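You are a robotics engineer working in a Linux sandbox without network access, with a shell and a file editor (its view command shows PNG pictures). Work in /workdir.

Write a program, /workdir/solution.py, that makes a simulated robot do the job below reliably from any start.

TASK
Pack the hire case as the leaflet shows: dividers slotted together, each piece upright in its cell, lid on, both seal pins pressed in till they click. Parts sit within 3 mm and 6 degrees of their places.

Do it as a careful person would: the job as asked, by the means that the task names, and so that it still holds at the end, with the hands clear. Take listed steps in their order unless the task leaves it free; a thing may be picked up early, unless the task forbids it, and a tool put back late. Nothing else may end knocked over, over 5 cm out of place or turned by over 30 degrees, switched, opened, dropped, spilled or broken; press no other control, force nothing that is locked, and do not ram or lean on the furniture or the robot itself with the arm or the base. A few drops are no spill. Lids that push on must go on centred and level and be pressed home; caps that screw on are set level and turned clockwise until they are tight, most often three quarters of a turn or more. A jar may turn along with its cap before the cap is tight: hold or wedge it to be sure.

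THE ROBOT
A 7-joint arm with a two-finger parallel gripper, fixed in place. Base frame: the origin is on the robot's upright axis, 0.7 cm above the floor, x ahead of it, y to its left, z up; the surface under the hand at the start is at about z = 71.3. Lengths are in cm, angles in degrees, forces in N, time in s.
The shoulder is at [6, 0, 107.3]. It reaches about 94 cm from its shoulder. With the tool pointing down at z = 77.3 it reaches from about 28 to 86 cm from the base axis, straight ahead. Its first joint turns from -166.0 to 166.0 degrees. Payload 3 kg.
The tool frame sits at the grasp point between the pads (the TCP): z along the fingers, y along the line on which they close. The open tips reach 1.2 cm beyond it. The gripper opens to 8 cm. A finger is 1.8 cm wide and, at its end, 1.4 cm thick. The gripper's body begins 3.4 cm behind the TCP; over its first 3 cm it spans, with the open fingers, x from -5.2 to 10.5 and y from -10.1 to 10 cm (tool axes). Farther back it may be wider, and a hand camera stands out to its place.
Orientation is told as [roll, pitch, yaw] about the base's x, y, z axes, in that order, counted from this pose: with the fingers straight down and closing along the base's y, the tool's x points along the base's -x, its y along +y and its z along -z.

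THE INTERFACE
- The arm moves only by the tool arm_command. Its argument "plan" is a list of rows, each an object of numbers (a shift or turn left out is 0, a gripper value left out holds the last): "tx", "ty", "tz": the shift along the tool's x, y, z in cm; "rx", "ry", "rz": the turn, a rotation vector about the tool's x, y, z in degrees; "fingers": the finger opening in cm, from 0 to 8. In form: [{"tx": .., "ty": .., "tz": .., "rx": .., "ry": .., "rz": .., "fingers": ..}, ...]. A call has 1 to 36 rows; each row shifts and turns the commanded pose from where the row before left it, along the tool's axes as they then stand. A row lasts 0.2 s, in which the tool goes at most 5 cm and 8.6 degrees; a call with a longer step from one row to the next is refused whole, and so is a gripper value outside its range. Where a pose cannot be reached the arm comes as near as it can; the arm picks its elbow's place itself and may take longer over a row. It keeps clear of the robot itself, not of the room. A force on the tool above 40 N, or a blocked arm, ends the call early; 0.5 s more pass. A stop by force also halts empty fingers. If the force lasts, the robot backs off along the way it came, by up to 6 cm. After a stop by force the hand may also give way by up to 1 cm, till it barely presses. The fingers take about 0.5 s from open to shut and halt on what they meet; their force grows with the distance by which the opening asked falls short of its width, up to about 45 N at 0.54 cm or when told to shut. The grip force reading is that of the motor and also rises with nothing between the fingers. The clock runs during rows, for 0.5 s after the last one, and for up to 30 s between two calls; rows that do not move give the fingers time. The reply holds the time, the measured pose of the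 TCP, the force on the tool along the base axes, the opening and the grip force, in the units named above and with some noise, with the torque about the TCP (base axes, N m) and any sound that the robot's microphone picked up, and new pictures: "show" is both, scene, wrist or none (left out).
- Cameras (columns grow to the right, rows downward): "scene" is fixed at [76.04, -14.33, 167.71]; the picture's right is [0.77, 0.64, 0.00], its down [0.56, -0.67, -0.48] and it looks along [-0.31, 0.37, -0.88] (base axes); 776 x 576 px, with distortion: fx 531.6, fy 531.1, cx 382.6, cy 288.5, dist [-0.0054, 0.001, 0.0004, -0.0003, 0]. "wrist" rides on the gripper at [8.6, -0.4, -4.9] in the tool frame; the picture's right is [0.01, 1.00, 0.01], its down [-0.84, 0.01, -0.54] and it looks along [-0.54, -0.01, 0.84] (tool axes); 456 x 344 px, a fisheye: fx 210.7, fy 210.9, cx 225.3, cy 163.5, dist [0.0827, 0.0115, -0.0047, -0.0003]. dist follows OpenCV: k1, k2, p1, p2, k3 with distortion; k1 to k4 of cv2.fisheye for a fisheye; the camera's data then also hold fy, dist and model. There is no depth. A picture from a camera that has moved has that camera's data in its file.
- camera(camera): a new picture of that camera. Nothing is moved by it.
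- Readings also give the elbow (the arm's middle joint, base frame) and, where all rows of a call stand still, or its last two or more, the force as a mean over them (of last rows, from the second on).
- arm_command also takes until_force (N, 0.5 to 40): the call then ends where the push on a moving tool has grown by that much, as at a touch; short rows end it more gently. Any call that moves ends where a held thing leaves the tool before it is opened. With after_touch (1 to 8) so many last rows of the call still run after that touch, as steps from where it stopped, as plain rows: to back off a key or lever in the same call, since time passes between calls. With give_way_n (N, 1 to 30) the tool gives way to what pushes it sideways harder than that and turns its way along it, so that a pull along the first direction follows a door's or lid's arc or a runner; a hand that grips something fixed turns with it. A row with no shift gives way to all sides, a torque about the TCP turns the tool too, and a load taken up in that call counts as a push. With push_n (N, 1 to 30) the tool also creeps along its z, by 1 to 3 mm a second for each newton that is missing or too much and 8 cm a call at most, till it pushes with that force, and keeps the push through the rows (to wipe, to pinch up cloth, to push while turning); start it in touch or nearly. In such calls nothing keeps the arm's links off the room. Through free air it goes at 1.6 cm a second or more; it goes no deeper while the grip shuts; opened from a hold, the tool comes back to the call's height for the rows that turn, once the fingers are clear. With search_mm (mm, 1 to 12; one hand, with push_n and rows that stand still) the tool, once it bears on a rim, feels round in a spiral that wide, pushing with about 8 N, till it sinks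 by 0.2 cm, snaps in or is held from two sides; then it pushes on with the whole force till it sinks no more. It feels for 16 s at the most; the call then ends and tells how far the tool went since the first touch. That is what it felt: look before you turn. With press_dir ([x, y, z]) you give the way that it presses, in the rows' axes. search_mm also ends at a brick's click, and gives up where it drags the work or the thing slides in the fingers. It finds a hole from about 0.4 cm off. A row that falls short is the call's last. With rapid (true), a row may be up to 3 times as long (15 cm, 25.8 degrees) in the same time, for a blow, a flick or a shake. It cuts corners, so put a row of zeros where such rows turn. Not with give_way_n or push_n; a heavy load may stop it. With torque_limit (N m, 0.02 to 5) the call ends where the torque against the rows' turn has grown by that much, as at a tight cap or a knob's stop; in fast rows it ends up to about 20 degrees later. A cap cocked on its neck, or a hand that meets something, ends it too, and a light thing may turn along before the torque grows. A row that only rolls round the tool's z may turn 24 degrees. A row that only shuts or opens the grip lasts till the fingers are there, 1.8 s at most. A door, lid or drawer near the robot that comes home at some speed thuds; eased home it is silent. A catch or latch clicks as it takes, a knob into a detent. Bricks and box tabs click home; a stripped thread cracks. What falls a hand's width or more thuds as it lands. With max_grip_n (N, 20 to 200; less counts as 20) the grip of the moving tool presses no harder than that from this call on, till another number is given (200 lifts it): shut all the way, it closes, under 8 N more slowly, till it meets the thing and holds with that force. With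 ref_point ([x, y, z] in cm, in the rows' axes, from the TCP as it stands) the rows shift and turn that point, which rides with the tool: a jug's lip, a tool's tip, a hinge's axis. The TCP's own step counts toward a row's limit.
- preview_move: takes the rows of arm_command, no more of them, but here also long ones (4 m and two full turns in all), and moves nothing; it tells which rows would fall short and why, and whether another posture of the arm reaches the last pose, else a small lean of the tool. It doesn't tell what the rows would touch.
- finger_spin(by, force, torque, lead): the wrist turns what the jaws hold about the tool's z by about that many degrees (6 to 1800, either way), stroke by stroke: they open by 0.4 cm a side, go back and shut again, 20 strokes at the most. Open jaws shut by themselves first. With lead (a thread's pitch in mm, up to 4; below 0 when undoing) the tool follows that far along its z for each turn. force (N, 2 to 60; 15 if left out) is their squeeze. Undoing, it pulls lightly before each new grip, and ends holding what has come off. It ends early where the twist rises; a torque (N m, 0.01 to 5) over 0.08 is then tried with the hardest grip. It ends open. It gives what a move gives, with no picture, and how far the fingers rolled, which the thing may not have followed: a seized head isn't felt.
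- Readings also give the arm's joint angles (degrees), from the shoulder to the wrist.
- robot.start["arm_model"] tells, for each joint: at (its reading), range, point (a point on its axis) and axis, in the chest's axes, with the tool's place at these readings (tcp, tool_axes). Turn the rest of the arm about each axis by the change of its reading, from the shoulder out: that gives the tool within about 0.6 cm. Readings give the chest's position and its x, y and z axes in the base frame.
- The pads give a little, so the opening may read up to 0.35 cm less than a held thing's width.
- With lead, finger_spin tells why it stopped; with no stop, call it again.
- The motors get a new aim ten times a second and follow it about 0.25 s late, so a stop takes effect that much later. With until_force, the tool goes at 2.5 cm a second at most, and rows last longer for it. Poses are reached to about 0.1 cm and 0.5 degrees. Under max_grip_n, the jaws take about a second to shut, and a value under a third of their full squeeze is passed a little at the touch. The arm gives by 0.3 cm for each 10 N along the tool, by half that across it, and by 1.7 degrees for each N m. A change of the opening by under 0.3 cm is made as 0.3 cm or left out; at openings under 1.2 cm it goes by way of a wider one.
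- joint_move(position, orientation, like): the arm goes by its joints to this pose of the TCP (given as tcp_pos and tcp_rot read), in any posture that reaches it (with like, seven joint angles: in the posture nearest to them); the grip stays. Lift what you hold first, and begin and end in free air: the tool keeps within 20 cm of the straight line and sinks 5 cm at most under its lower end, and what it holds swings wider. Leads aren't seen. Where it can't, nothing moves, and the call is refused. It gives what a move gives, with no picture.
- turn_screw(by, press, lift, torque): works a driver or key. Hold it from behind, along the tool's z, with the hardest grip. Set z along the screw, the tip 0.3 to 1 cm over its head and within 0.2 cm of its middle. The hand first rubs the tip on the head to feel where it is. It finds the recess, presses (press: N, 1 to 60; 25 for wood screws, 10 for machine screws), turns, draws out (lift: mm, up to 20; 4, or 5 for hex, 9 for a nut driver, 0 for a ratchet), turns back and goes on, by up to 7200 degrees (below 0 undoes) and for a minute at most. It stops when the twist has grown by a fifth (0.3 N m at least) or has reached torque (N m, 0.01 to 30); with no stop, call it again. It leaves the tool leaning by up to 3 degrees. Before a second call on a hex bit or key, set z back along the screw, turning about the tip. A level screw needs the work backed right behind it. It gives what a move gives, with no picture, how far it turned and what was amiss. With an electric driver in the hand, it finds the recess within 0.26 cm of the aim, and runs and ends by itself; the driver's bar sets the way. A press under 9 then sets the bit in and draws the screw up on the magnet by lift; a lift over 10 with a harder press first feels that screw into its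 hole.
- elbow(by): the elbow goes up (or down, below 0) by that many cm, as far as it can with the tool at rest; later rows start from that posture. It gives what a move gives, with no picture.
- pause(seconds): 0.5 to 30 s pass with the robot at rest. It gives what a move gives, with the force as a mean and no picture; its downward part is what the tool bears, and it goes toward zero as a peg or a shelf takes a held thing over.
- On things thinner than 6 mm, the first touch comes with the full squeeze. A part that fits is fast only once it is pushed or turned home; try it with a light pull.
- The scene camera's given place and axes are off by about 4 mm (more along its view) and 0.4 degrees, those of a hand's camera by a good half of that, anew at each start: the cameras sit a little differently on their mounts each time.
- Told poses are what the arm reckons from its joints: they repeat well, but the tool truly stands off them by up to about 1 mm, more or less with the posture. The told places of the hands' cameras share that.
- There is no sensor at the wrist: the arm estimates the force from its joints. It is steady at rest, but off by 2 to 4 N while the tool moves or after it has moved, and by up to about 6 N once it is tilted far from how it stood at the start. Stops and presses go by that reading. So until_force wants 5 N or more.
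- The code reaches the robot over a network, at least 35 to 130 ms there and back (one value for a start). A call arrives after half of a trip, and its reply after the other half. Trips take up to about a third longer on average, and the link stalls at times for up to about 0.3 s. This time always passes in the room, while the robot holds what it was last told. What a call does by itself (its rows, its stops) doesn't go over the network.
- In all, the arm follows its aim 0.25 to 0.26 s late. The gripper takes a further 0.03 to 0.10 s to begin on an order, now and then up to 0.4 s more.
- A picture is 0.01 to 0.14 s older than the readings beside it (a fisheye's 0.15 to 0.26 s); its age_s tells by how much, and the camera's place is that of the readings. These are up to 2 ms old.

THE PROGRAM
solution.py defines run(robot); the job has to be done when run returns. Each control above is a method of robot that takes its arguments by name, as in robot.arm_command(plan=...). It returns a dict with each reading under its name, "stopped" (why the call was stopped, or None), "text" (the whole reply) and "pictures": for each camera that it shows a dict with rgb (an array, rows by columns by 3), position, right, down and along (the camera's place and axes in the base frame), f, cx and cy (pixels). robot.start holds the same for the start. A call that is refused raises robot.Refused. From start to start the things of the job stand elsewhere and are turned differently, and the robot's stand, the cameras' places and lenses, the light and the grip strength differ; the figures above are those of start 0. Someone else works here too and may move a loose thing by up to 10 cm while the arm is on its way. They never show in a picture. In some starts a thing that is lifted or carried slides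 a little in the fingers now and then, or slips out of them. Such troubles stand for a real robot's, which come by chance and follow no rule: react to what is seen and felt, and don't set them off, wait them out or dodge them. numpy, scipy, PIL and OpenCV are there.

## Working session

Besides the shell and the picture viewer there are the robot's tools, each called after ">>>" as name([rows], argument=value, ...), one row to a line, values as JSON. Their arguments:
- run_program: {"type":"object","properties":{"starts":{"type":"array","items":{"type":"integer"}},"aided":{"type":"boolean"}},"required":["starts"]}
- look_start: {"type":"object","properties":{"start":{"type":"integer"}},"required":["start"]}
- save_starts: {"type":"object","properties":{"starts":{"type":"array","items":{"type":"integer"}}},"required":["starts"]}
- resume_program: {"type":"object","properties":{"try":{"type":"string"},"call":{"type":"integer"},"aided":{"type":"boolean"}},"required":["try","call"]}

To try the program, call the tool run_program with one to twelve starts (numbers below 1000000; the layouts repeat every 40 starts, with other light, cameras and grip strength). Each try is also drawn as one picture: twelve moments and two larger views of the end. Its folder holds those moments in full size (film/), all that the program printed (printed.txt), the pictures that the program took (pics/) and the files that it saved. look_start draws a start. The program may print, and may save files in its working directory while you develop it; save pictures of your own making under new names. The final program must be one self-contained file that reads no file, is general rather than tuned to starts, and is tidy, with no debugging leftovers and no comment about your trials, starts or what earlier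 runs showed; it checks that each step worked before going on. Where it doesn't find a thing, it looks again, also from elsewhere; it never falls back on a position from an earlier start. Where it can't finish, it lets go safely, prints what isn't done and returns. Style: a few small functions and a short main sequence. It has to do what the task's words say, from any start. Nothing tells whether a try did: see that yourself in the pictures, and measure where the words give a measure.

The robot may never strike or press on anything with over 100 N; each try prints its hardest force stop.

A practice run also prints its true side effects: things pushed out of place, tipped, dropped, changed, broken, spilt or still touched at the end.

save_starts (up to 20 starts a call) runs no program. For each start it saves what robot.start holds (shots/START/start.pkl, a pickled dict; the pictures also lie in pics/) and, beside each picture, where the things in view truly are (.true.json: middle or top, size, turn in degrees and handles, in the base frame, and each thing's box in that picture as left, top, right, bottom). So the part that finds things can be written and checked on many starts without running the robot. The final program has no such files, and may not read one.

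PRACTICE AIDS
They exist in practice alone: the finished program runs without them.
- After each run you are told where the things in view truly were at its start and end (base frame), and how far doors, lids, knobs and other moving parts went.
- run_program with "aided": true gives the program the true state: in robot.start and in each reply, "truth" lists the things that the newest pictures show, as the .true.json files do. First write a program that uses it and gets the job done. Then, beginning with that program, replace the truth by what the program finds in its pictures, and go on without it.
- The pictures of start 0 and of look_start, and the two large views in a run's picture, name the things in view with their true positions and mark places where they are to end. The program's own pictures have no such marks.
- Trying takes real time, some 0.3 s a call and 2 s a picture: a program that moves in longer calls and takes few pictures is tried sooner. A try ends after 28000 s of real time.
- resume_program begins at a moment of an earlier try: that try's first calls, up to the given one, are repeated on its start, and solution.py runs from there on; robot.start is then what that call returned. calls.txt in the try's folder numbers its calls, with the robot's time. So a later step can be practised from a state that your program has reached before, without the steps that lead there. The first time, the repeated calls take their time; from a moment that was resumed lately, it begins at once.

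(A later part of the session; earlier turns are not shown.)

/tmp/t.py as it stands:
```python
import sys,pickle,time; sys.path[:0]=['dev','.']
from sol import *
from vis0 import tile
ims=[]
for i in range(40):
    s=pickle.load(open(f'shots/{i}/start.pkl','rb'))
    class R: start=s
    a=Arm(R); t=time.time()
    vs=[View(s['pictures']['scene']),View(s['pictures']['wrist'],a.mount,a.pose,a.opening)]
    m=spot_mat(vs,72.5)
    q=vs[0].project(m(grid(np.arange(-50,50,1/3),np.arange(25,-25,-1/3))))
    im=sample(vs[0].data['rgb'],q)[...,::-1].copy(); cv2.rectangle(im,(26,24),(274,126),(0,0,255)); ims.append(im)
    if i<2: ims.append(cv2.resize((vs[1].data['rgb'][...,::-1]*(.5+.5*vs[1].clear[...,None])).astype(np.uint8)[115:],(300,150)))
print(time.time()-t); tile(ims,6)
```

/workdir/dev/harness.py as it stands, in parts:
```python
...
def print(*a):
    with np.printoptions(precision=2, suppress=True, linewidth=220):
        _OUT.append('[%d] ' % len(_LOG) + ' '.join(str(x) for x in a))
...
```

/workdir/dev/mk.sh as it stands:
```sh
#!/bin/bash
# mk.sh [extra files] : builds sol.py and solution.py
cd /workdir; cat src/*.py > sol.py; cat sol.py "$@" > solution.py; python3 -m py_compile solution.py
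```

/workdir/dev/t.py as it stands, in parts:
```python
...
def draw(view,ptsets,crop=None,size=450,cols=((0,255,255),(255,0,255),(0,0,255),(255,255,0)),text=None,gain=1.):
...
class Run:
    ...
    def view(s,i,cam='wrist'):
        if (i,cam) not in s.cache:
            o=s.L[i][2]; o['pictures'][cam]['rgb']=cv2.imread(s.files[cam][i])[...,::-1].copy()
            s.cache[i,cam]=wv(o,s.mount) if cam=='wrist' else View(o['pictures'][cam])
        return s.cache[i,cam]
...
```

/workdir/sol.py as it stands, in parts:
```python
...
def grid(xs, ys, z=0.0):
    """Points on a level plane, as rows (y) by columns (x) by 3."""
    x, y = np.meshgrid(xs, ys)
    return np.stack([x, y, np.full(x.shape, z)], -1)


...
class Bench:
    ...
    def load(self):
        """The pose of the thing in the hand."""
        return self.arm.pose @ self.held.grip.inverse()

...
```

```bash
cd /workdir && sed -n 58,102p runs/061_start30/out.txt | cut -c1-200; grep -n "LYING\b" src/c_cups.py | head; grep -n "def lying" -A8 src/*.py
```

```text
[260]   ends [31.76  2.56  2.26] 91 -148 0.78
[260] cups [('vo', 32.4, 13.8, 11, 0.74), ('vo', 31.8, 2.6, 91, 0.78), ('sa', 21.5, 1.4, 0, 0.83), ('sa', 22.4, -9.6, 0, 0.81), ('sa', 35.4, -6.5, 0, 0.76), ('sa', 42.3, -20.5, 0, 0.73), ('sh', 19.8, 
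[263] pin [ 11.21 -18.85   1.1 ] 27 88 1.0
[265] pin [4.74 3.57 1.  ] -6 90 0.34
[267] pin [ 5.25 -3.21  1.  ] 84 90 0.33
[269] pin [ 6.43 -2.33  1.  ] 177 90 0.33
[272] pin [-30.14 -22.35   0.46] -93 95 0.94
[274] votive glass [31.76  2.56  2.26] 91 grasp [ 66. -34.  -1.  -1.] 2.6 relook [-0.03  0.02] 0.76
[279]   aside [-13.4  -12.39   2.2 ] [ 62.  47.  74. -51.  -0.  -0.]
[284]   down [ 0.04 -0.02 -0.02] [-0.04 -0.11 -0.2 ] 4.21
[290]   examined votive glass [-14.9  -14.99] 90 0.78 [(0, 49, 0.24), (89, 59, 0.73), (37, 60, 0.23)]
[292]   ends [-13.35 -12.33   2.39] 93 -120 0.73
[294] votive glass [-13.35 -12.33   2.39] 93 grasp [ 47. 129.  -3.  -2.] 2.6 relook [-0.05 -0.07] 0.92
[299]   aside [-12.34 -13.46   2.2 ] [62. 48. 74. 99.  0.  0.]
[304]   down [0.15 0.02 0.03] [ 0.16 -0.19 -0.1 ] 4.21
[310]   examined votive glass [-14.94 -14.95] 90 0.73 [(0, 49, 0.21), (91, 31, 0.71), (38, 8, 0.24)]
[312]   ends [-17.66 -16.49   2.27] 92 30 0.69
[314] votive glass [-17.66 -16.49   2.27] 92 grasp [ 48. 102.   2.   0.] 2.6 relook [ 0.06 -0.05] 0.66
[319]   aside [-16.3  -12.39   2.2 ] [61. 47. 74. 11. -0.  0.]
[324]   down [ 0.08  0.02 -0.03] [0.26 0.05 0.  ] 4.07
[330]   examined votive glass [-14.8  -14.99] 90 0.69 [(0, 49, 0.13), (90, 120, 0.72), (33, -31, 0.19)]
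[332]   ends [-13.29 -17.57   2.12] 90 120 0.75
[334] votive glass [-13.29 -17.57   2.12] 90 grasp [49. 10. -0.  0.] 2.6 relook [-0.07 -0.01] 0.94
[339]   aside [-14.85 -12.     2.2 ] [ 61.  47.  74. 160.  -0.  -0.]
[344]   down [-0.07 -0.03  0.04] [-0.04 -0.17  0.1 ] 4.18
[350]   examined votive glass [-14.85 -15.  ] 90 0.75 [(0, 49, 0.2), (91, 90, 0.78), (40, -71, 0.23)]
[352]   ends [-14.82 -18.08   2.27] 91 90 0.72
[354] votive glass [-14.82 -18.08   2.27] 91 grasp [ 49. -19.   0.   1.] 2.6 relook [-0.07 -0.01] 0.89
[359]   aside [-32.35 -12.37   2.2 ] [ 77.  54.  74. 174.  -0.  -0.]
[364]   down [ 0.09 -0.08 -0.08] [-0.44 -0.09  0.  ] 4.07
[370]   examined votive glass [-30.85 -14.97] 90 0.72 [(0, 49, 0.18), (89, 120, 0.68), (35, -41, 0.16)]
[372]   ends [-29.35 -17.48   2.13] 90 119 0.69
[374] votive glass [-29.35 -17.48   2.13] 90 grasp [57. -6.  0. -0.] 2.6 relook [-0.03 -0.01] 0.94
[379]   aside [-30.9  -11.99   2.2 ] [ 77.  55.  74. 144.  -0.  -0.]
[384]   down [-0.04 -0.04  0.03] [-0.14  0.01 -0.1 ] 4.21
[390]   examined votive glass [-30.9  -14.99] 90 0.69 [(0, 49, 0.2), (92, -89, 0.74), (37, -107, 0.22)]
[392]   ends [-30.85 -12.07   2.14] 91 -90 0.74
[394] votive glass [-30.85 -12.07   2.14] 91 grasp [ 55. -36. -18. -25.] 2.6 relook [-0.01  0.04] 0.88
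[399]   aside [-14.85 -14.9    0.  ] [ 61.  48.  76.  70. -57.  20.]
[404]   down [-0.04 -0.01 -0.07] [-0.1  -0.11  0.13] 4.21
[410]   examined votive glass [-14.85 -14.9 ] 0 0.74 [(0, 49, 0.81), (91, -129, 0.29), (25, -146, 0.37)]
[412] votive glass [32.38 13.82 -0.22] 11 grasp [ 81.  40.  14. -11.] 2.6 relook [-0.01  0.02] 0.81
[416]   drawn in [-0.48 -3.57  0.6 ]
[424]   down [-0.06 -0.06 -0.11] [0.02 0.09 0.23] 4.54
[427]   seen [-0.1   0.01] 1.0 0.96
78:LYING = [lying(2.2 * Z - 2.9 * towards(yaw), yaw) for yaw in range(0, 180, 15)]
src/c_cups.py:73:def lying(point, yaw):
src/c_cups.py-74-    """The pose of a round thing on its side: z towards the yaw, x up."""
src/c_cups.py-75-    return Pose(point, turn(yaw * Z) @ np.array([Z, -Y, X]).T)
src/c_cups.py-76-
src/c_cups.py-77-
src/c_cups.py-78-LYING = [lying(2.2 * Z - 2.9 * towards(yaw), yaw) for yaw in range(0, 180, 15)]
src/c_cups.py-79-LEANING = [lying(3.6 * Z, yaw).nudged([0, 0, 0, 0, 55, 0]) @ Pose(-2.9 * Z) for yaw in range(0, 360, 15)]
src/c_cups.py-80-PERCHED = [lying(z * Z, yaw).nudged([0, 0, 0, 0, 40, 0]) @ Pose(-2.9 * Z)
src/c_cups.py-81-           for z, yaw in product((4.9, 7.3), range(0, 360, 15))] + [Pose(4.2 * Z), Pose(6.2 * Z)]
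--
src/h_cups.py:129:def lying_grasps(cup, scale, in_the_open):
src/h_cups.py-130-    """Grasps of a lying cup. A hand that leans far over its mouth can stand it up; any other can only move it."""
src/h_cups.py-131-    righting = [(0, 52, 6), (180, -30, 6.5), (180, -20, 7.5)] * int(in_the_open)
src/h_cups.py-132-    moving = [(yaw, pitch, DETOUR + abs(pitch) / 20) for yaw, pitch in product((0, 180), (0, 20, -15, 40, 55))]
src/h_cups.py-133-    for (yaw, pitch, cost), slack in product(righting + moving, (2.6, 1.0)):
src/h_cups.py-134-        grip = side_grip(0.2, scale * cup.kind.height - 1.8, yaw, pitch)
src/h_cups.py-135-        yield Grasp(cup.pose, grip, 2 * scale * (CUP_RADIUS - 0.1), slack, cost, cup)
src/h_cups.py-136-
src/h_cups.py-137-
```

```bash
cd /workdir && cat src/c_cups.py; cat dev/harness.py
```

```text
# ---------------------------------------------------------------- finding the pieces

@dataclass(frozen=True, eq=False)
class Kind:
    name: str
    height: float
    base: float         # radius at the foot
    belly: float        # radius over the foot's chamfer
    colour: np.ndarray
    contrast: float     # the step in that colour at its outline
    least: float        # the score at which it is worth fitting


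VOTIVE = Kind("votive glass", 5.8, 2.1, 2.28, ORANGE, 0.3, 0.3)
SHOT = Kind("shot glass", 6.0, 2.0, 2.03, -LIGHT, 0.08, 0.14)
POT = Kind("sauce pot", 5.6, 1.95, 2.13, BLUE, 0.2, 0.3)
KINDS = (VOTIVE, POT, SHOT)
CUP_RADIUS = 2.32


@dataclass(eq=False)
class Cup:
    kind: Kind
    pose: Pose          # at the middle of its foot, with z towards its mouth
    support: float = 1.0


def cup_solid(kind, scale):
    return scale * np.vstack([ring(kind.base, 0.15), ring(CUP_RADIUS - 0.05, kind.height - 0.1)])


def wall_edges(eye, kind, scale, count):
    """The bounds of a cup's wall as seen from eyes in its frame, and which are on its outline."""
    low, high = cup_solid(kind, scale)[[0, -1]]
    slope = (high - low)[0] / (high - low)[2]
    facing = np.arctan2(eye[..., 1:2], eye[..., :1])
    grazing = np.arccos(np.clip((low[0] + slope * eye[..., 2:]) / (norm(eye[..., :2])[..., None] + 1e-6), 0, 1))
    around = np.linspace(-np.pi, np.pi, count, endpoint=False) + 0 * facing
    near = np.where(np.abs(around) < grazing, 1.0, -1.0)
    up = np.linspace(0.1, 0.9, count // 3) + 0 * facing
    one = np.ones_like(up)
    angle = facing + np.concatenate([around, around, grazing * one, -grazing * one], -1)
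    share = np.concatenate([0 * near, 1 + 0 * near, up, up], -1)
    by_angle = np.concatenate([near, -near, 0 * one, 0 * one], -1)
    by_share = np.concatenate([0 * near, 0 * near, one, -one], -1)
    angle, share = (np.stack([a, a + 0.01 * b], -1) for a, b in ((angle, by_angle), (share, by_share)))
    radius, _, z = np.moveaxis(low + share[..., None] * (high - low), -1, 0)
    over_foot, under_mouth = (eye - low)[..., 2:], (high - eye)[..., 2:]
    outline = np.concatenate([near * over_foot, near * under_mouth, grazing * one, grazing * one], -1) > 0
    return np.stack([radius * np.cos(angle), radius * np.sin(angle), z], -1), outline, by_share == 0


def cup_model(kind, scale):
    """A cup shows its outline and, unless it is clear, a dark mouth."""
    solid = scale * np.vstack([ring(kind.base - 0.1), ring(kind.belly, 0.55), ring(CUP_RADIUS - 0.03, kind.height)])
    mouth = scale * edges_along(ring(2.0, kind.height), 0.25)

    def model(view, pose):
        looks_in = kind is not SHOT and pose.local(view.camera.p)[2] > kind.height + 6
        return [(silhouette(view, pose, [solid], 0.4), more(kind.colour))] + [(mouth, more(-LIGHT))] * int(looks_in)
    return model


def mouth_model(kind, scale):
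    """A packed cup as seen from straight above."""
    rings = [(2.32, LIGHT + BLUE)] if kind is SHOT else [(2.4, kind.colour + LIGHT / 2), (2.0, -LIGHT)]
    parts = [(scale * edges_along(ring(radius, kind.height - 0.06), 0.3), more(colour)) for radius, colour in rings]
    return lambda view, pose: parts


def lying(point, yaw):
    """The pose of a round thing on its side: z towards the yaw, x up."""
    return Pose(point, turn(yaw * Z) @ np.array([Z, -Y, X]).T)


LYING = [lying(2.2 * Z - 2.9 * towards(yaw), yaw) for yaw in range(0, 180, 15)]
LEANING = [lying(3.6 * Z, yaw).nudged([0, 0, 0, 0, 55, 0]) @ Pose(-2.9 * Z) for yaw in range(0, 360, 15)]
PERCHED = [lying(z * Z, yaw).nudged([0, 0, 0, 0, 40, 0]) @ Pose(-2.9 * Z)
           for z, yaw in product((4.9, 7.3), range(0, 360, 15))] + [Pose(4.2 * Z), Pose(6.2 * Z)]


def cup_scores(views, kind, poses, scale, count=12):
    """How well the pictures fit such a cup in each of an array of poses.

    Standing glass shows as faint edges of any contrast, lying glass as two dark lines.
    """
    places, axes = poses.p, np.broadcast_to(poses.R, poses.p.shape + (3,))
    total, weight = np.zeros(places.shape[:-1]), np.full(places.shape[:-1], 0.3)
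    for view in views:
        eye = view.camera.p - places
        near = norm(flat(eye)) < np.minimum(1.1 * eye[..., 2], 27)
        near &= view.shows(view.project(places + 3 * axes[..., 2]))
        if not near.any():
            continue
        edges, outline, level = wall_edges(np.einsum("ni,nij->nj", eye[near], axes[near]), kind, scale, count)
        pixels, normals = edge_pixels(view, edges @ axes[near][:, None].swapaxes(2, 3) + places[near][:, None, None])
        trust = 25 / norm(eye[near])[:, None]
        across, shown = 2.2 * trust[..., None] * normals, view.shows(pixels) * trust ** 2
        image = cv2.GaussianBlur(view.colour @ kind.colour, (0, 0), 0.9) / kind.contrast
        if kind is SHOT and axes[..., 2, 2].max() < 0.5:
            lines = cv2.dilate(np.tanh(thin_lines(image) / 1.5), np.ones((3, 3)))
            steps = sample(lines, pixels + across / 2) - sample(lines, pixels - 2.5 * across)
            total[near] += (steps * shown)[~level].reshape(-1, 2, count // 3).mean(2).min(1)
        else:
            steps = np.tanh(sample(image, pixels + across) - sample(image, pixels - across))
            if kind is SHOT:
                steps = 0.3 * steps + alignment(view, pixels, normals)
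            total[near] += np.average(steps * shown, 1, outline | level & (kind is SHOT))
        weight[near] += shown.mean(1)
    return total / weight


def lean(pose):
    return np.degrees(np.arccos(np.clip(pose.R[2, 2], -1, 1)))


def is_upright(pose):
    return lean(pose) < 30


def on_its_side(pose):
    return 30 <= lean(pose) < 150


def past_mat(point, mat, scale):
    return outside(*np.moveaxis(mat.local(point), -1, 0)[:2], scale * MAT_SIZE / 2)


def on_ground(point, mat, scale, margin=0.0):
    """The point below this one on the mat, widened by the margin, or on the table."""
    return flat(point) + (mat.p[2] - MAT_THICKNESS * (past_mat(point, mat, scale) > margin)) * Z


def standing(spots, mat, scale, margin=0.0):
    """The poses of cups on the spots: on the mat, widened by the margin, leaning on its edge or on the table."""
    past, foot = past_mat(spots, mat, scale), 1.9 * scale
    out = unit(np.stack([past_mat(spots + 0.01 * axis, mat, scale) - past for axis in (X, Y, Z)], -1))
    past = (past - margin)[..., None]
    sine = MAT_THICKNESS / (np.abs(past) + foot) * (past > 0) * (past < foot)
    tilts = Rotation.from_rotvec((np.cross(Z, out) * np.arcsin(sine)).reshape(-1, 3)).as_matrix()
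    heights = mat.p[2] - MAT_THICKNESS * (past > 0) + foot * sine
    return Pose(flat(spots) + heights * Z, tilts.reshape(spots.shape + (3,)))


def nearest_views(views, point, count):
    showing = [view for view in views if view.shows(view.project(point))] or views
    return sorted(showing, key=lambda view: norm(view.camera.p - point))[:count]


def reverse(pose, kind, scale):
    """The pose of a cup that takes up the same room the other way round."""
    return pose.nudged([0, 0, scale * kind.height, 180, 0, 0])


def looks_closed(views, kind, pose, scale):
    """Whether most views show an even disc where the cup's mouth should be."""
    disc = pose(scale * np.vstack([ring(radius, kind.height, int(12 * radius)) for radius in (0.5, 1.1, 1.7)]))
    shades = [np.percentile(sample(view.colour, view.project(disc)) @ LIGHT, [10, 90]) for view in views]
    return kind is not SHOT and np.median(np.ptp(shades, axis=1)) < 0.18


def fit_glass(views, poses, scale):
    """The best fit of a standing clear glass among poses(steps), for small steps in three measures."""
    score, step = maximise(lambda steps: cup_scores(views, SHOT, poses(steps), scale, 30), (0.3, 0.3, 0.3), 80, 4)
    return Cup(SHOT, poses(step), score)


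def fit_standing(views, kind, pose, mat, scale):
    """The best fit of a cup that stands near the pose, maybe leaning on the mat's edge or upside down."""
    def nearby(steps):
        return standing(pose.p + steps, mat, scale, steps[..., 2].clip(-0.5, 0.5))

    views, model = nearest_views(views, pose([0, 0, 3]), 4), cup_model(kind, scale)
    if kind is SHOT:
        return fit_glass(views, nearby, scale)
    fit = refine(views, pose, model, (0.6, 0.6, 0.3, 7, 7), (6, 4, 3, 2))
    if not 5 < lean(fit.pose) < 25 or not -0.8 < past_mat(fit.pose.p, mat, scale) < 2.6:
        fit = refine(views, Pose(on_ground(fit.pose([0, 0, 4]), mat, scale)), model, (0.3, 0.3), (3, 2))
    upside_down = looks_closed(views[:3], kind, fit.pose, scale)
    return Cup(kind, reverse(fit.pose, kind, scale) if upside_down else fit.pose, fit.support)


def fit_lying(views, kind, pose, scale):
    """The better fit of a lying cup, facing either way."""
    guesses = [way @ Pose(z * Z) for way in (pose, reverse(pose, kind, scale)) for z in (0, 1, -1)]
    fit = best_fit(views, guesses, cup_model(kind, scale), (0.2, 0.6, 0.6, 7, 2), (6, 4, 3, 2))
    return Cup(kind, fit.pose, fit.support)


def apart(pose, other):
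    """The distance between the middles of two cups."""
    return norm(flat(pose([0, 0, 3]) - other([0, 0, 3])))


def kind_by_colour(view, pose):
    wall = pose(np.vstack([ring(1.8, z, 8) for z in (2.5, 3.7, 4.9)]))
    tint = np.median(sample(view.colour, view.project(wall)), 0) - view.usual
    return VOTIVE if tint @ ORANGE > 0.22 else POT if tint @ BLUE > 0.23 else SHOT


def cup_hints(views, kind, layers, scale):
    """The cups of a kind that the pictures may show in any of some grids of poses, the plainest first."""
    scores = np.array([cup_scores(views, kind, poses, scale) for poses in layers])
    score, best = scores.max(0), scores.argmax(0)
    peaks = np.argwhere((score == ndimage.maximum_filter(score, 7)) & (score > kind.least))
    for peak in sorted(map(tuple, peaks), key=lambda peak: -score[peak])[:100]:
        poses = layers[best[peak]]
        pose = Pose(poses.p[peak], np.broadcast_to(poses.R, score.shape + (3, 3))[peak])
        if any(kind_by_colour(view, pose) is kind for view in nearest_views(views, pose.p, 2)):
            yield Cup(kind, pose, score[peak])


def tumbled_hints(views, kind, attitudes, spots, scale):
    yield from cup_hints(views, kind, [attitude.shifted(spots) for attitude in attitudes], scale)


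def find_cups(views, spots, mat, scale):
    """The standing cups on a grid of spots, the plainest first."""
    found, cups = [], []
    for kind in KINDS:
        for hint in cup_hints(views, kind, [standing(spots, mat, scale)], scale):
            if all(apart(cup.pose, hint.pose) > 3.6 for cup in found if cup.support > 0.45):
                cup = fit_standing(views, kind, hint.pose, mat, scale)
                found.append(cup if kind is SHOT else replace(cup, support=0.6 * cup.support + 0.4 * hint.support))
    for cup in sorted(found, key=lambda cup: -cup.support):
        if cup.support > 0.25 and all(apart(other.pose, cup.pose) > 3.8 for other in cups):
            cups.append(cup)
    return cups


# ---- dev harness
import pickle as _pk, traceback as _tb, sys as _sys, time as _time, builtins as _b
_LOG = []; _OUT = []; LIMIT = globals().get("LIMIT", 1500)
def print(*a):
    with np.printoptions(precision=2, suppress=True, linewidth=220):
        _OUT.append('[%d] ' % len(_LOG) + ' '.join(str(x) for x in a))
def _slim(o):
    o = dict(o); o['pictures'] = {k: {a: b for a, b in p.items() if a != 'rgb'} for k, p in (o.get('pictures') or {}).items()}
    return o
class _Spy:
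    def __init__(s, r):
        s._r = r; s.start = r.start; s.Refused = r.Refused; _LOG.append(('start', {}, _slim(r.start), ''))
    def __getattr__(s, name):
        def call(**kw):
            if len(_LOG) > LIMIT: raise RuntimeError("call limit")
            o = getattr(s._r, name)(**kw)
            st = [f.name for f in _tb.extract_stack()]; st = st[st.index('run') + 2:-1]
            _LOG.append((name, kw, _slim(o), '/'.join(st)))
            return o
        return call
_run = run
def run(robot):
    t0 = _time.process_time()
    try:
        _run(_Spy(robot))
    except Exception:
        _OUT.append(_tb.format_exc()); _b.print(_OUT[-1][-500:])
    finally:
        _OUT.append('cpu %.0f calls %d pics %d' % (_time.process_time() - t0, len(_LOG), sum(len(l[2]['pictures']) for l in _LOG)))
        _pk.dump(_LOG, open('log.pkl', 'wb')); open('out.txt', 'w').write('\n'.join(_OUT) + '\n'); _b.print(_OUT[-1])
```

```bash
cd /workdir && ls dev; cat dev/gl.py; grep -l " ends " runs/*/out.txt | while read f; do echo $f $(grep -c " ends " $f); done
```

```text
_calls.py
_lim.py
_pic.py
_res.py
_x.py
acc.py
cn.py
ds.pkl
ds.py
ev2.py
ev2b.py
ev_cups.py
ev_find.py
f.sh
fake.py
final.py
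final_solution.py
g.sh
g1.py
g2.py
gl.py
h.sh
harness.py
inj.py
inj_case.py
inj_case2.py
inj_cups.py
inj_div.py
inj_far.py
k.sh
lib0.py
lying.pkl
lying2.pkl
mk.sh
ng.py
oncase_data.py
pics.py
res.py
res_pin2.py
res_pins.py
s0.py
slips.py
strip.py
sub.py
sum.py
t.py
tc.py
td.py
tl.py
top.py
tp.py
try_unwind.py
ts.py
ts2.py
tv.py
vis0.py
watch.py
x1.py
x2.py
x3.py
x4.py
x5.py
x_common.py
exec(open('/workdir/dev/td.py').read())
from multiprocessing import Pool
cv2.setNumThreads(1)
def first_survey(r):
    sv=[j for j in r.idx if 'survey_cups' in r.L[j][3] and 'examine' not in r.L[j][3]]
    sv=[j for j in sv if j<sv[0]+10]
    return sv if len(sv)>=6 else None
def load(p):
    r=Run(p[14:]); sv=first_survey(r); s=r.scale
    try: r.mat=mat_of(r)
    except Exception: r.mat=r.case.nudged([-2.45*s,-4.32*s,0,0,0,0])
    if os.path.exists(r.path+'/cal2.pkl'): r.mat=Pose(*pickle.load(open(r.path+'/cal2.pkl','rb'))[:2])
    r.sv=[r.view(j) for j in sv]; T={}
    for j in sv:
        for t in r.L[j][2].get('truth') or []:
            if 'glass' in t['name'] or 'pot' in t['name']:
                if all(norm(np.subtract(k,t['centre']))>1 for k in T): T[tuple(t['centre'])]=t
    r.T=list(T.values()); return r
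def paths(g='0*'):
    P={}
    for p in sorted(glob.glob('/workdir/runs/'+g)):
        if os.path.exists(p+'/cal.pkl') and os.path.exists(p+'/log.pkl'):
            r=Run(p[14:])
            if r.truth and first_survey(r): P[r.k]=p
    return list(P.values())
runs/028_start16/out.txt 12
runs/028_start25/out.txt 5
runs/028_start30/out.txt 14
runs/028_start5/out.txt 10
runs/029_start16/out.txt 4
runs/029_start25/out.txt 17
runs/029_start30/out.txt 15
runs/029_start5/out.txt 4
runs/030_start8/out.txt 4
runs/031_start16/out.txt 8
runs/031_start22/out.txt 13
runs/031_start25/out.txt 5
runs/031_start30/out.txt 4
runs/031_start5/out.txt 2
runs/031_start9/out.txt 4
runs/032_start67/out.txt 2
runs/033_start68/out.txt 2
runs/036_start52/out.txt 2
runs/036_start73/out.txt 3
runs/036_start75/out.txt 4
runs/041_start83/out.txt 1
runs/042_start110/out.txt 1
runs/046_start114/out.txt 6
runs/046_start119/out.txt 1
runs/046_start80/out.txt 3
runs/046_start82/out.txt 3
runs/046_start84/out.txt 2
runs/047_start118/out.txt 2
runs/051_start126/out.txt 1
runs/051_start132/out.txt 1
runs/058_start145/out.txt 1
runs/059_start145/out.txt 3
runs/060_start21/out.txt 6
runs/060_start23/out.txt 11
runs/060_start30/out.txt 17
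runs/061_start30/out.txt 14
```

```bash
cd /workdir && cat src/a_fit.py
```

```text
# ---------------------------------------------------------------- fitting models to pictures
# An edge is a pair of close points, directed so that the thing lies to its left.

GREEN = np.array([-0.4, 1.0, -0.6], np.float32)
RED = np.array([1.0, -1.0, 0.0], np.float32)
BLUE = np.array([-0.5, -0.5, 1.0], np.float32)
ORANGE = np.array([1.0, -0.5, -0.5], np.float32)
LIGHT = np.full(3, 1 / 3, np.float32)
TAN = LIGHT / 2 + ORANGE


def more(colour):
    """The contrast of a thing that has more of this colour than what is beside it."""
    return lambda steps, zoom: steps @ colour


def differs(steps, zoom):
    """The contrast of a thing of any colour."""
    return norm(steps) / np.sqrt(3)


def stripe(colour, width):
    """The contrast of a narrow face whose middle runs along the edge."""
    def contrast(steps, zoom):
        rise, half = steps @ colour, round(2 * np.clip(width * zoom, 2, 8))
        return np.sqrt(np.roll(rise, half, 1).clip(0) * np.roll(-rise, -half, 1).clip(0))
    return contrast


def edges_along(corners, spacing):
    """Edges at even distances along a chain of points."""
    corners = np.asarray(corners, float)
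    way = np.r_[0, np.cumsum(norm(np.diff(corners, axis=0)))]
    count = max(round(way[-1] / spacing), 1)
    at = (np.arange(count)[:, None] + [0.5, 0.52]) * way[-1] / count
    return np.stack([np.interp(at, way, column) for column in corners.T], -1)


def ring(radius, z=0.0, count=36):
    angles = np.linspace(0, 2 * np.pi, count + 1)
    return np.c_[radius * np.cos(angles), radius * np.sin(angles), np.full(count + 1, z)]


def rectangle(x, y, z):
    return np.array([[x, -y, z], [x, y, z], [-x, y, z], [-x, -y, z], [x, -y, z]])


def both_ends(edges):
    return np.vstack([edges, edges * [-1, -1, 1]])


def silhouette(view, pose, solids, spacing):
    """The edges round the picture of a thing that is made of convex solids."""
    hulls = [solid[cv2.convexHull(np.float32(view.project(pose(solid))), None, True, False)[:, 0]]
             for solid in solids]
    parts = [unhidden(view, pose, edges_along(np.vstack([hull, hull[:1]]), spacing),
                      [pose(other) for other in hulls if other is not hull]) for hull in hulls]
    return np.vstack(parts)


def unhidden(view, pose, edges, solids):
    """Those of a thing's edges that the solids don't cover."""
    mask = np.ones_like(view.clear)
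    for solid in solids:
        view.blot(mask, solid)
    return edges[sample(mask, view.project(pose(edges[:, 0]))) > 0.99]


def edge_pixels(view, edges):
    """Where edges appear, and their normals towards the thing."""
    ends = view.project(edges)
    along = unit(ends[..., 1, :] - ends[..., 0, :])
    return ends[..., 0, :], along[..., ::-1] * [1, -1]


def alignment(view, pixels, normals):
    """From 1 where the picture has edges with these normals to -1 where its edges run across them."""
    return np.real(sample(view.grain, pixels) @ [1, -1j] * (normals @ [1, 1j]) ** 2)


def find_edges(view, edges, contrast, span):
    """The best step in colour within span pixels of each edge: pixels, normals and strengths."""
    pixels, normals = edge_pixels(view, edges)
    offsets = np.arange(-span - 5, span + 5.1, 0.25)
    line = pixels[:, None] + offsets[:, None] * normals[:, None]
    aside = normals[:, None, ::-1] * [1, -1]
    colours = np.mean([sample(view.colour, line + k * aside) for k in (-1, 0, 1)], 0)
    zoom = view.data["f"] * np.sum(1 / norm(edges[:, 0] - view.told.p)) / max(len(edges), 1)
    steps = contrast(ndimage.gaussian_filter1d(colours[:, 6:] - colours[:, :-6], 1.0, axis=1), zoom)
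    before, here, after, offsets = steps[:, 16:-18], steps[:, 17:-17], steps[:, 18:-16], offsets[20:-20]
    peaks = np.where((here >= before) & (here > after), np.maximum(here, 0), 0)
    best = np.arange(len(edges)), np.argmax(np.sqrt(peaks) / (1 + (offsets / span) ** 2), 1)
    bend = np.minimum(before - 2 * here + after, -1e-9)
    found = offsets[best[1]] + np.clip((before - after) / bend, -1, 1)[best] / 8
    return pixels + found[:, None] * normals, normals, peaks[best]


@dataclass
class Fit:
    pose: Pose
    growth: float       # the thing's size against the model's
    support: float      # the share of the edges in view that are where the model has them


def refine(views, pose, model, doubt, spans=(5, 3, 2)):
    """Moves a model until its edges meet those in the pictures.

    model(view, pose) lists (edges, contrast). doubt tells how unsure the start is: three shifts
    and three turns in the thing's axes, then, if wanted, its growth and the hand camera's mount.
    """
    doubt = np.pad(np.array(doubt, float), (0, 13 - len(doubt)))
    spread = np.diag(doubt)[:, doubt > 0]
    mount, first_mount = views[0].mount, views[0].mount.copy()

    def apply(free):
        values = spread @ free
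        mount[:] = first_mount + values[7:]
        return pose.nudged(values), 1 + values[6]

    def misses(free):
        placed, growth = apply(free)
        return np.concatenate([np.sum((view.project(placed(points * growth)) - pixels) * normals, 1)
                               for view, points, pixels, normals in matches])

    def cost(free):
        miss = misses(free) / (0.25 * span)
        return np.r_[np.sign(miss) * np.sqrt(np.log1p(miss ** 2)), free]

    free = np.zeros(spread.shape[1])
    for span in spans:
        (placed, growth), matches, in_view = apply(free), [], 0
        for view in views:
            parts, slack = [], np.clip(20 / norm(view.camera.p - placed.p), 1, 2)
            for edges, contrast in model(view, placed):
                edges = edges[view.shows(view.project(placed(edges[:, 0] * growth)))]
                pixels, normals, strength = find_edges(view, placed(edges * growth), contrast, slack * span)
                parts.append([values[strength > 0.03] for values in (edges[:, 0], pixels, normals / slack)])
                in_view += len(edges)
            matches.append((view, *map(np.vstack, zip(*parts))))
        free = least_squares(cost, free, method="lm", ftol=1e-3).x
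    return Fit(*apply(free), np.sum(np.abs(misses(free)) < 0.9) / max(in_view, 12))


def best_fit(views, guesses, model, doubt, spans):
    return max((refine(views, guess, model, doubt, spans) for guess in guesses), key=lambda fit: fit.support)


def maximise(score, spread, count, rounds):
    """A narrowing random search round zero, for a score of many guesses at once. Returns the best score and guess."""
    random, kept = np.random.default_rng(0), min(count // 10, 20)
    guesses = spread * random.normal(size=(count, len(spread)))
    for share in np.geomspace(0.4, 0.02, rounds):
        scores = score(guesses)
        best = guesses[np.argsort(-scores)[:kept]]
        changes = share * random.normal(size=(12 * kept, len(spread))) * spread
        guesses = np.vstack([best, np.repeat(best, 12, 0) + changes])
    return scores.max(), best[0]
```

```bash
cd /workdir && cat dev/td.py; cat dev/tl.py | head -50; python3 - <<'E'
import pickle
L=pickle.load(open('/workdir/runs/061_start30/log.pkl','rb'))
for j in (260,292,312,332,352,372,392,410):
    for t in L[j][2].get('truth') or []:
        if 'votive' in t['name']: print(j,{k:v for k,v in t.items() if k not in('box',)})
E
```

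```text
exec(open('/workdir/dev/t.py').read())
import re
def surveys(r):
    out=[]
    for i in r.idx:
        if 'survey_store' in r.L[i][3]:
            if out and i-out[-1][-1]<=3 and all('survey_store' in r.L[j][3] for j in range(out[-1][-1],i)) and len(out[-1])<7: out[-1].append(i)
            else: out.append([i])
    return [o for o in out if len(o) in (4,7)]
def mat_of(r):
    m=re.search(r'mat \[(.*?)\]',open(r.path+'/out.txt').read()); return r.case@Pose(np.array(m.group(1).split(),float))
def tr(r,i,name='divider',ulim=-15):
    T=[t for t in (r.L[i][2].get('truth') or []) if name in t['name'] and r.case.local(np.array(t['centre']))[0]<ulim]
    print(i,[(t['name'][:5],r.case.local(np.array(t['centre'])).round(2).tolist(),t.get('tilt')) for t in T])
def inhand(r,ids,name='divider'):
    for i in ids:
        o=r.L[i][2]
        if 'tcp_pos' not in o: continue
        T=[t for t in o.get('truth') or [] if name in t['name']]
        if T:
            t=min(T,key=lambda t:norm(np.subtract(t['centre'],o['tcp_pos']))); c=np.array(t['centre'])
            print(i,t['name'][:5],r.case.local(c).round(2),'yaw',round(wrap(t['yaw']-r.case.yaw,180),1),'tilt',t['tilt'],'tool',tool_of(o).local(c).round(2),np.round(np.subtract(t.get('foot_top_z',[0,0]),r.case.p[2]),1))
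exec(open('/workdir/dev/t.py').read())
for r in sum((runs(g) for g in sys.argv[1:]),[]):
    sv=[j for j in r.idx if 'survey_cups' in r.L[j][3] and 'examine' not in r.L[j][3]]
    if not sv: continue
    s=r.scale; mat=r.case.nudged([-2.45*s,-4.32*s,0,0,0,0]); t=time.process_time()
    V=[r.view(j) for j in (sv[-6:] if '017' in r.path else sv[:6])]
    feet = r.case(grid(np.arange(-24, 54, 0.45), np.arange(-29, 26, 0.45), -0.2))
    C=[c for c in find_cups(V,feet,mat,s) if outside(*r.case.local(c.pose([0,0,3]))[:2], s * RIM) > 1]
    if '017' in r.path: C+=[c for k in KINDS for c in islice(cup_hints(V,feet,k,LYING,s),12) if all(apart(c.pose,o.pose)>3.8 for o in C if o.support>.4)]
    print(r.path[-11:],'%.0fs'%(time.process_time()-t),' | '.join(k.name[:2]+' '+' '.join(['%d'%(100*c.support)+('L(%d,%d)'%(*r.case.local(c.pose([0,0,3]))[:2],) if lean(c.pose)>45 else '') for c in C if c.kind is k][:8]) for k in (VOTIVE,POT,SHOT)),flush=True)
260 {'name': 'votive glass', 'centre': [44.4, 47.4, 75.0], 'size': [4.6, 4.6, 5.8], 'yaw': 50.0, 'tilt': 0, 'foot_top_z': [72.1, 77.9]}
260 {'name': 'votive glass', 'centre': [82.5, 25.9, 74.4], 'size': [4.6, 4.6, 5.8], 'yaw': -28.0, 'tilt': 11, 'foot_top_z': [71.0, 77.8]}
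260 {'name': 'votive glass', 'centre': [48.4, 42.9, 75.0], 'size': [4.6, 4.6, 5.8], 'yaw': -143.0, 'tilt': 0, 'foot_top_z': [72.1, 77.9]}
260 {'name': 'votive glass', 'centre': [70.4, 19.3, 73.9], 'size': [4.6, 4.6, 5.8], 'yaw': 73.0, 'tilt': 90, 'foot_top_z': [70.9, 76.9]}
292 {'name': 'votive glass', 'centre': [44.4, 47.4, 75.0], 'size': [4.6, 4.6, 5.8], 'yaw': 50.0, 'tilt': 0, 'foot_top_z': [72.1, 77.9]}
292 {'name': 'votive glass', 'centre': [82.5, 25.9, 74.4], 'size': [4.6, 4.6, 5.8], 'yaw': -28.0, 'tilt': 11, 'foot_top_z': [71.0, 77.8]}
292 {'name': 'votive glass', 'centre': [48.4, 42.9, 75.0], 'size': [4.6, 4.6, 5.8], 'yaw': -143.0, 'tilt': 0, 'foot_top_z': [72.1, 77.9]}
292 {'name': 'votive glass', 'centre': [29.3, 42.0, 73.9], 'size': [4.6, 4.6, 5.8], 'yaw': 101.0, 'tilt': 90, 'foot_top_z': [70.9, 76.9]}
312 {'name': 'votive glass', 'centre': [44.4, 47.4, 75.0], 'size': [4.6, 4.6, 5.8], 'yaw': 50.0, 'tilt': 0, 'foot_top_z': [72.1, 77.9]}
312 {'name': 'votive glass', 'centre': [82.5, 25.9, 74.4], 'size': [4.6, 4.6, 5.8], 'yaw': -28.0, 'tilt': 11, 'foot_top_z': [71.0, 77.8]}
312 {'name': 'votive glass', 'centre': [48.4, 42.9, 75.0], 'size': [4.6, 4.6, 5.8], 'yaw': -143.0, 'tilt': 0, 'foot_top_z': [72.1, 77.9]}
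312 {'name': 'votive glass', 'centre': [29.2, 42.0, 73.9], 'size': [4.6, 4.6, 5.8], 'yaw': 71.0, 'tilt': 90, 'foot_top_z': [70.9, 76.9]}
332 {'name': 'votive glass', 'centre': [44.4, 47.4, 75.0], 'size': [4.6, 4.6, 5.8], 'yaw': 50.0, 'tilt': 0, 'foot_top_z': [72.1, 77.9]}
332 {'name': 'votive glass', 'centre': [82.5, 25.9, 74.4], 'size': [4.6, 4.6, 5.8], 'yaw': -28.0, 'tilt': 11, 'foot_top_z': [71.0, 77.8]}
332 {'name': 'votive glass', 'centre': [48.4, 42.9, 75.0], 'size': [4.6, 4.6, 5.8], 'yaw': -143.0, 'tilt': 0, 'foot_top_z': [72.1, 77.9]}
332 {'name': 'votive glass', 'centre': [29.3, 41.8, 73.9], 'size': [4.6, 4.6, 5.8], 'yaw': -19.0, 'tilt': 90, 'foot_top_z': [70.9, 76.9]}
352 {'name': 'votive glass', 'centre': [44.4, 47.4, 75.0], 'size': [4.6, 4.6, 5.8], 'yaw': 50.0, 'tilt': 0, 'foot_top_z': [72.1, 77.9]}
352 {'name': 'votive glass', 'centre': [82.5, 25.9, 74.4], 'size': [4.6, 4.6, 5.8], 'yaw': -28.0, 'tilt': 11, 'foot_top_z': [71.0, 77.8]}
352 {'name': 'votive glass', 'centre': [48.4, 42.9, 75.0], 'size': [4.6, 4.6, 5.8], 'yaw': -143.0, 'tilt': 0, 'foot_top_z': [72.1, 77.9]}
352 {'name': 'votive glass', 'centre': [29.2, 41.9, 73.9], 'size': [4.6, 4.6, 5.8], 'yaw': 131.0, 'tilt': 90, 'foot_top_z': [70.9, 76.9]}
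372 {'name': 'votive glass', 'centre': [44.4, 47.4, 75.0], 'size': [4.6, 4.6, 5.8], 'yaw': 50.0, 'tilt': 0, 'foot_top_z': [72.1, 77.9]}
372 {'name': 'votive glass', 'centre': [82.5, 25.9, 74.4], 'size': [4.6, 4.6, 5.8], 'yaw': -28.0, 'tilt': 11, 'foot_top_z': [71.0, 77.8]}
372 {'name': 'votive glass', 'centre': [48.4, 42.9, 75.0], 'size': [4.6, 4.6, 5.8], 'yaw': -143.0, 'tilt': 0, 'foot_top_z': [72.1, 77.9]}
372 {'name': 'votive glass', 'centre': [18.8, 53.9, 73.9], 'size': [4.6, 4.6, 5.8], 'yaw': -19.0, 'tilt': 90, 'foot_top_z': [70.9, 76.9]}
392 {'name': 'votive glass', 'centre': [44.4, 47.4, 75.0], 'size': [4.6, 4.6, 5.8], 'yaw': 50.0, 'tilt': 0, 'foot_top_z': [72.1, 77.9]}
392 {'name': 'votive glass', 'centre': [82.5, 25.9, 74.4], 'size': [4.6, 4.6, 5.8], 'yaw': -28.0, 'tilt': 11, 'foot_top_z': [71.0, 77.8]}
392 {'name': 'votive glass', 'centre': [48.4, 42.9, 75.0], 'size': [4.6, 4.6, 5.8], 'yaw': -143.0, 'tilt': 0, 'foot_top_z': [72.1, 77.9]}
392 {'name': 'votive glass', 'centre': [18.7, 54.0, 73.9], 'size': [4.6, 4.6, 5.8], 'yaw': 131.0, 'tilt': 90, 'foot_top_z': [70.9, 76.9]}
410 {'name': 'votive glass', 'centre': [44.4, 47.4, 75.0], 'size': [4.6, 4.6, 5.8], 'yaw': 50.0, 'tilt': 0, 'foot_top_z': [72.1, 77.9]}
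410 {'name': 'votive glass', 'centre': [82.5, 25.9, 74.4], 'size': [4.6, 4.6, 5.8], 'yaw': -28.0, 'tilt': 11, 'foot_top_z': [71.0, 77.8]}
410 {'name': 'votive glass', 'centre': [48.4, 42.9, 75.0], 'size': [4.6, 4.6, 5.8], 'yaw': -143.0, 'tilt': 0, 'foot_top_z': [72.1, 77.9]}
410 {'name': 'votive glass', 'centre': [29.4, 42.0, 74.6], 'size': [4.6, 4.6, 5.8], 'yaw': -71.0, 'tilt': 0, 'foot_top_z': [71.7, 77.5]}
```

```bash
cd /workdir && cat dev/t.py | head -60
```

```text
import sys; sys.path.insert(0,'/workdir'); sys.path.insert(0,'/workdir/dev')
import pickle, glob, time, json
from sol import *
import sol
from vis0 import tile
np.set_printoptions(precision=3,suppress=True,linewidth=200)
def tool_of(o): return Pose(np.array(o['tcp_pos'],float),Rotation.from_euler('xyz',o['tcp_rot'],degrees=True).as_matrix()@DOWN)
def wv(o,mount): return View(o['pictures']['wrist'],mount,tool_of(o),o['width'])
def draw(view,ptsets,crop=None,size=450,cols=((0,255,255),(255,0,255),(0,0,255),(255,255,0)),text=None,gain=1.):
    im=np.clip(view.data['rgb'][...,::-1]*float(gain),0,255).astype(np.uint8); qs=[view.project(np.reshape(p,(-1,3))) for p in ptsets]
    if crop is None: k=size/im.shape[1]; o=np.zeros(2); sh=(size,int(im.shape[0]*k))
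    else:
        q=view.project(np.reshape(crop,(-1,3))) if crop is not True else np.vstack(qs)
        q=np.clip(q,0,[im.shape[1],im.shape[0]])
        lo,hi=q.min(0)-8,q.max(0)+8; w=(hi-lo).max(); o=(lo+hi)/2-w/2; k=size/w; sh=(size,size)
    out=cv2.warpAffine(im,np.array([[k,0,-k*o[0]],[0,k,-k*o[1]]]),sh,flags=cv2.INTER_CUBIC if k>=1 else cv2.INTER_LINEAR)
    for i,q in enumerate(qs):
        for x,y in (q-o)*k:
            if -9<x<3000 and -9<y<3000: cv2.circle(out,(int(round(x)),int(round(y))),1 if k>1.4 else 0,cols[i%len(cols)],-1)
    if text is not None: cv2.putText(out,str(text),(4,18),0,.6,(0,255,255),2)
    return out
def ray(view,px):
    r=least_squares(lambda d:view.project(view.camera(np.r_[d,1.]))-px,[0,0.]).x
    return view.camera.p,unit(view.camera.R@np.r_[r,1.])
def hit(view,px,z):
    c,d=ray(view,np.array(px,float)); return c+d*(z-c[2])/d[2]
def start0():
    L=pickle.load(open('/workdir/runs/004_start0/log.pkl','rb'))[1:]+pickle.load(open('/workdir/runs/005_start0/log.pkl','rb'))[1:15]
    m=np.array([-0.069,-0.048,-0.259,-0.032,0.177,-0.19])
    h0,h1=np.array([34.16,42.076,71.92]),np.array([54.065,22.,71.92])
    return [wv(o,m) for o in L],Pose((h0+h1)/2,turn(heading(h1-h0)*Z))
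def fitdims(vs,pose,d,fn,free=(0,1,2,5),spans=(5,3,2,2,2)):
    """fn(d)-> list of ('sil'|'line', points, contrast, n)"""
    d=np.array(d,float); free=list(free)
    for span in spans:
        M=[]
        for v in vs:
            for k,(kind,S,con,n) in enumerate(fn(d)):
                idx=np.arange(len(S))
                if kind=='sil': idx=cv2.convexHull(np.float32(v.project(pose(S))),None,True,False)[:,0]; idx=np.r_[idx,idx[0]]
                Wt=np.eye(len(S))[idx]
                way=np.r_[0,np.cumsum(norm(np.diff(S[idx],axis=0)))]; at=(np.arange(n)[:,None]+[.5,.52])*way[-1]/n
                W=np.stack([np.interp(at,way,c) for c in Wt.T],-1); E=W@S
                ok=v.shows(v.project(pose(E[:,0])))
                q,nn,st=find_edges(v,pose(E),con,span); ok&=st>.04
                M.append((v,k,W[ok,0],q[ok],nn[ok]))
        def ap(x):
            st=np.zeros(6); st[free]=x[:len(free)]; return pose.nudged(st),d+x[len(free):]
        def res(x):
            P,dd=ap(x); S=fn(dd)
            return np.concatenate([((v.project(P(W@S[k][1]))-q)*n).sum(1) for v,k,W,q,n in M]+[x*.3])
        r=least_squares(res,np.zeros(len(free)+len(d)),loss='cauchy',f_scale=.2*span); pose,d=ap(r.x)
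    return pose,d,np.median(abs(r.fun)),[[pose(W@fn(d)[k][1]) for v2,k,W,q,n in M if v2 is v] for v in vs]
import os
class Run:
        s.path=path=glob.glob('/workdir/runs/'+path)[0]; s.L=pickle.load(open(path+'/log.pkl','rb')); s.mount=np.zeros(6); s.k=int(path.split('start')[-1].split('_')[0])
        s.files={}
        for cam in ('wrist','scene'):
            fs=sorted(glob.glob(path+'/pics/*_%s.png'%cam),key=lambda f:int(f.split('/')[-1].split('_')[0]))
```

```bash
cd /workdir && sed -n 60,100p dev/t.py; cat > /tmp/e1.py <<'E'
exec(open('/workdir/dev/td.py').read())
r=Run('061_start30')
ims=[]
for j in (292,312,332,352,372,392):
    t=[t for t in r.L[j][2]['truth'] if 'votive' in t['name'] and t['tilt']>60][0]
    c=np.array(t['centre'])
    for i in (j-1,j):
        v=r.view(i)
        ims.append(draw(v,[c],crop=c+grid([-4,4],[-4,4]).reshape(-1,3),size=230,text=i))
cv2.imwrite('/tmp/a.png',np.vstack([np.hstack(ims[k:k+6]) for k in (0,6)]))
E
rm -f /tmp/a.png; dev/mk.sh; timeout 300 python3 /tmp/e1.py
```

```text
            fs=sorted(glob.glob(path+'/pics/*_%s.png'%cam),key=lambda f:int(f.split('/')[-1].split('_')[0]))
            idx=[i for i,l in enumerate(s.L) if cam in l[2]['pictures']]
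            s.files[cam]=dict(zip(idx,fs[len(fs)-len(idx):]))
        s.idx=list(s.files['wrist']); s.cache={}
        s.truth=s.L[0][2].get('truth')
        if os.path.exists(path+'/cal.pkl'):
            p,R,s.scale,m=pickle.load(open(path+'/cal.pkl','rb')); s.case=Pose(p,R); s.mount[:]=m
    def view(s,i,cam='wrist'):
        if (i,cam) not in s.cache:
            o=s.L[i][2]; o['pictures'][cam]['rgb']=cv2.imread(s.files[cam][i])[...,::-1].copy()
            s.cache[i,cam]=wv(o,s.mount) if cam=='wrist' else View(o['pictures'][cam])
        return s.cache[i,cam]
    @property
    def V(s): return [s.view(i) for i in s.idx]
    def things(s):
        T=[]
        for l in s.L:
            for t in l[2].get('truth') or []:
                if not any(u['name']==t['name'] and norm(np.subtract(u['centre'],t['centre']))<1 for u in T): T.append(t)
        return T
def ortho(views,frame,ur,vr,z,ppc=8):
    P=frame(grid(np.arange(*ur,1/ppc),np.arange(vr[1],vr[0],-1/ppc),z)); best=np.zeros(P.shape[:2]); out=np.zeros(P.shape,np.uint8)
    for v in views:
        q=v.project(P); w=v.shows(q)*(unit(v.camera.p-P)[...,2]); m=w>best; best[m]=w[m]; out[m]=sample(v.data['rgb'],q)[m][:,::-1]
    return out
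def moves(r,th=.25):
    """prints changes of true things over the calls"""
    last={}
    for i,l in enumerate(r.L):
        o=l[2]
        if o.get('heard'): print(i,'heard',o['heard'],l[3][-40:])
        if o.get('stopped') and 'as much as' not in o['stopped']: print(i,'STOP',o['stopped'],l[3][-60:])
def calls(r,a,b):
    for i in range(a,min(b+1,len(r.L))):
        n,kw,o,st=r.L[i]
        if 'tcp_pos' in o: print(i,n[:4],len(kw.get('plan',[])),'/'.join(st.split('/')[-4:-1]),'t',o['clock'],r.case.local(np.array(o['tcp_pos'])).round(2),'F',o['ft_force'],'w',o['width'],(o['stopped'] or '')[:50],o.get('heard') or '','P' if o['pictures'] else '')
def fk(r,angles):
    m=r.L[0][2]['arm_model']; ch=np.array(r.L[0][2]['chest position']); T=Pose(np.zeros(3)); pts=[];axs=[]
    for p,a,at,q in zip(m['point'],m['axis'],m['at'],angles):
        p=np.array(p); R=turn(np.array(a)*(q-at)); pts.append(T(p)+ch); axs.append(T.R@a); T=T@Pose(p-R@p,R)
    return np.array(pts+[T(m['tcp'])+ch]),np.array(axs)Traceback (most recent call last):
  File "/tmp/e1.py", line 8, in <module>
    v=r.view(i)
  File "<string>", line 69, in view
KeyError: 292
```

```bash
cd /workdir && ls runs/061_start30/pics/*.png | wc -l; ls runs/061_start30; python3 - <<'E'
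import pickle
L=pickle.load(open('/workdir/runs/061_start30/log.pkl','rb'))
for j in range(286,295): print(j,L[j][0],L[j][3][-70:],list(L[j][2]['pictures']))
E
```

```text
343
cal.pkl
cal2.pkl
calls.txt
film
film.png
log.pkl
out.txt
pics
printed.txt
solution.py
286 arm_command rsist/bring_cup/bring_cup/take_cup/put_aside/let_go/go/follow/_command []
287 arm_command up/bring_cup/take_cup/examine_cup/look_at/look_from/go/follow/_command ['wrist']
288 arm_command up/bring_cup/take_cup/examine_cup/look_at/look_from/go/follow/_command ['wrist']
289 arm_command up/bring_cup/take_cup/examine_cup/look_at/look_from/go/follow/_command ['wrist']
290 arm_command p/take_cup/examine_cup/look_along/look_at/look_from/go/follow/_command ['wrist']
291 arm_command p/take_cup/examine_cup/look_along/look_at/look_from/go/follow/_command ['wrist']
292 preview_move cups/persist/bring_cup/bring_cup/take_cup/choose_cup/choose/can_follow []
293 arm_command ist/bring_cup/bring_cup/take_cup/pick_cup/look_from/go/follow/_command ['wrist']
294 arm_command _cup/bring_cup/take_cup/pick_cup/take/reach/lower/feel/follow/_command []
```

```bash
cd /workdir && sed -i 's/for i in (j-1,j)/for i in (j-2,j-1)/' /tmp/e1.py && rm -f /tmp/a.png; timeout 300 python3 /tmp/e1.py
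```

```text
(no output)
```

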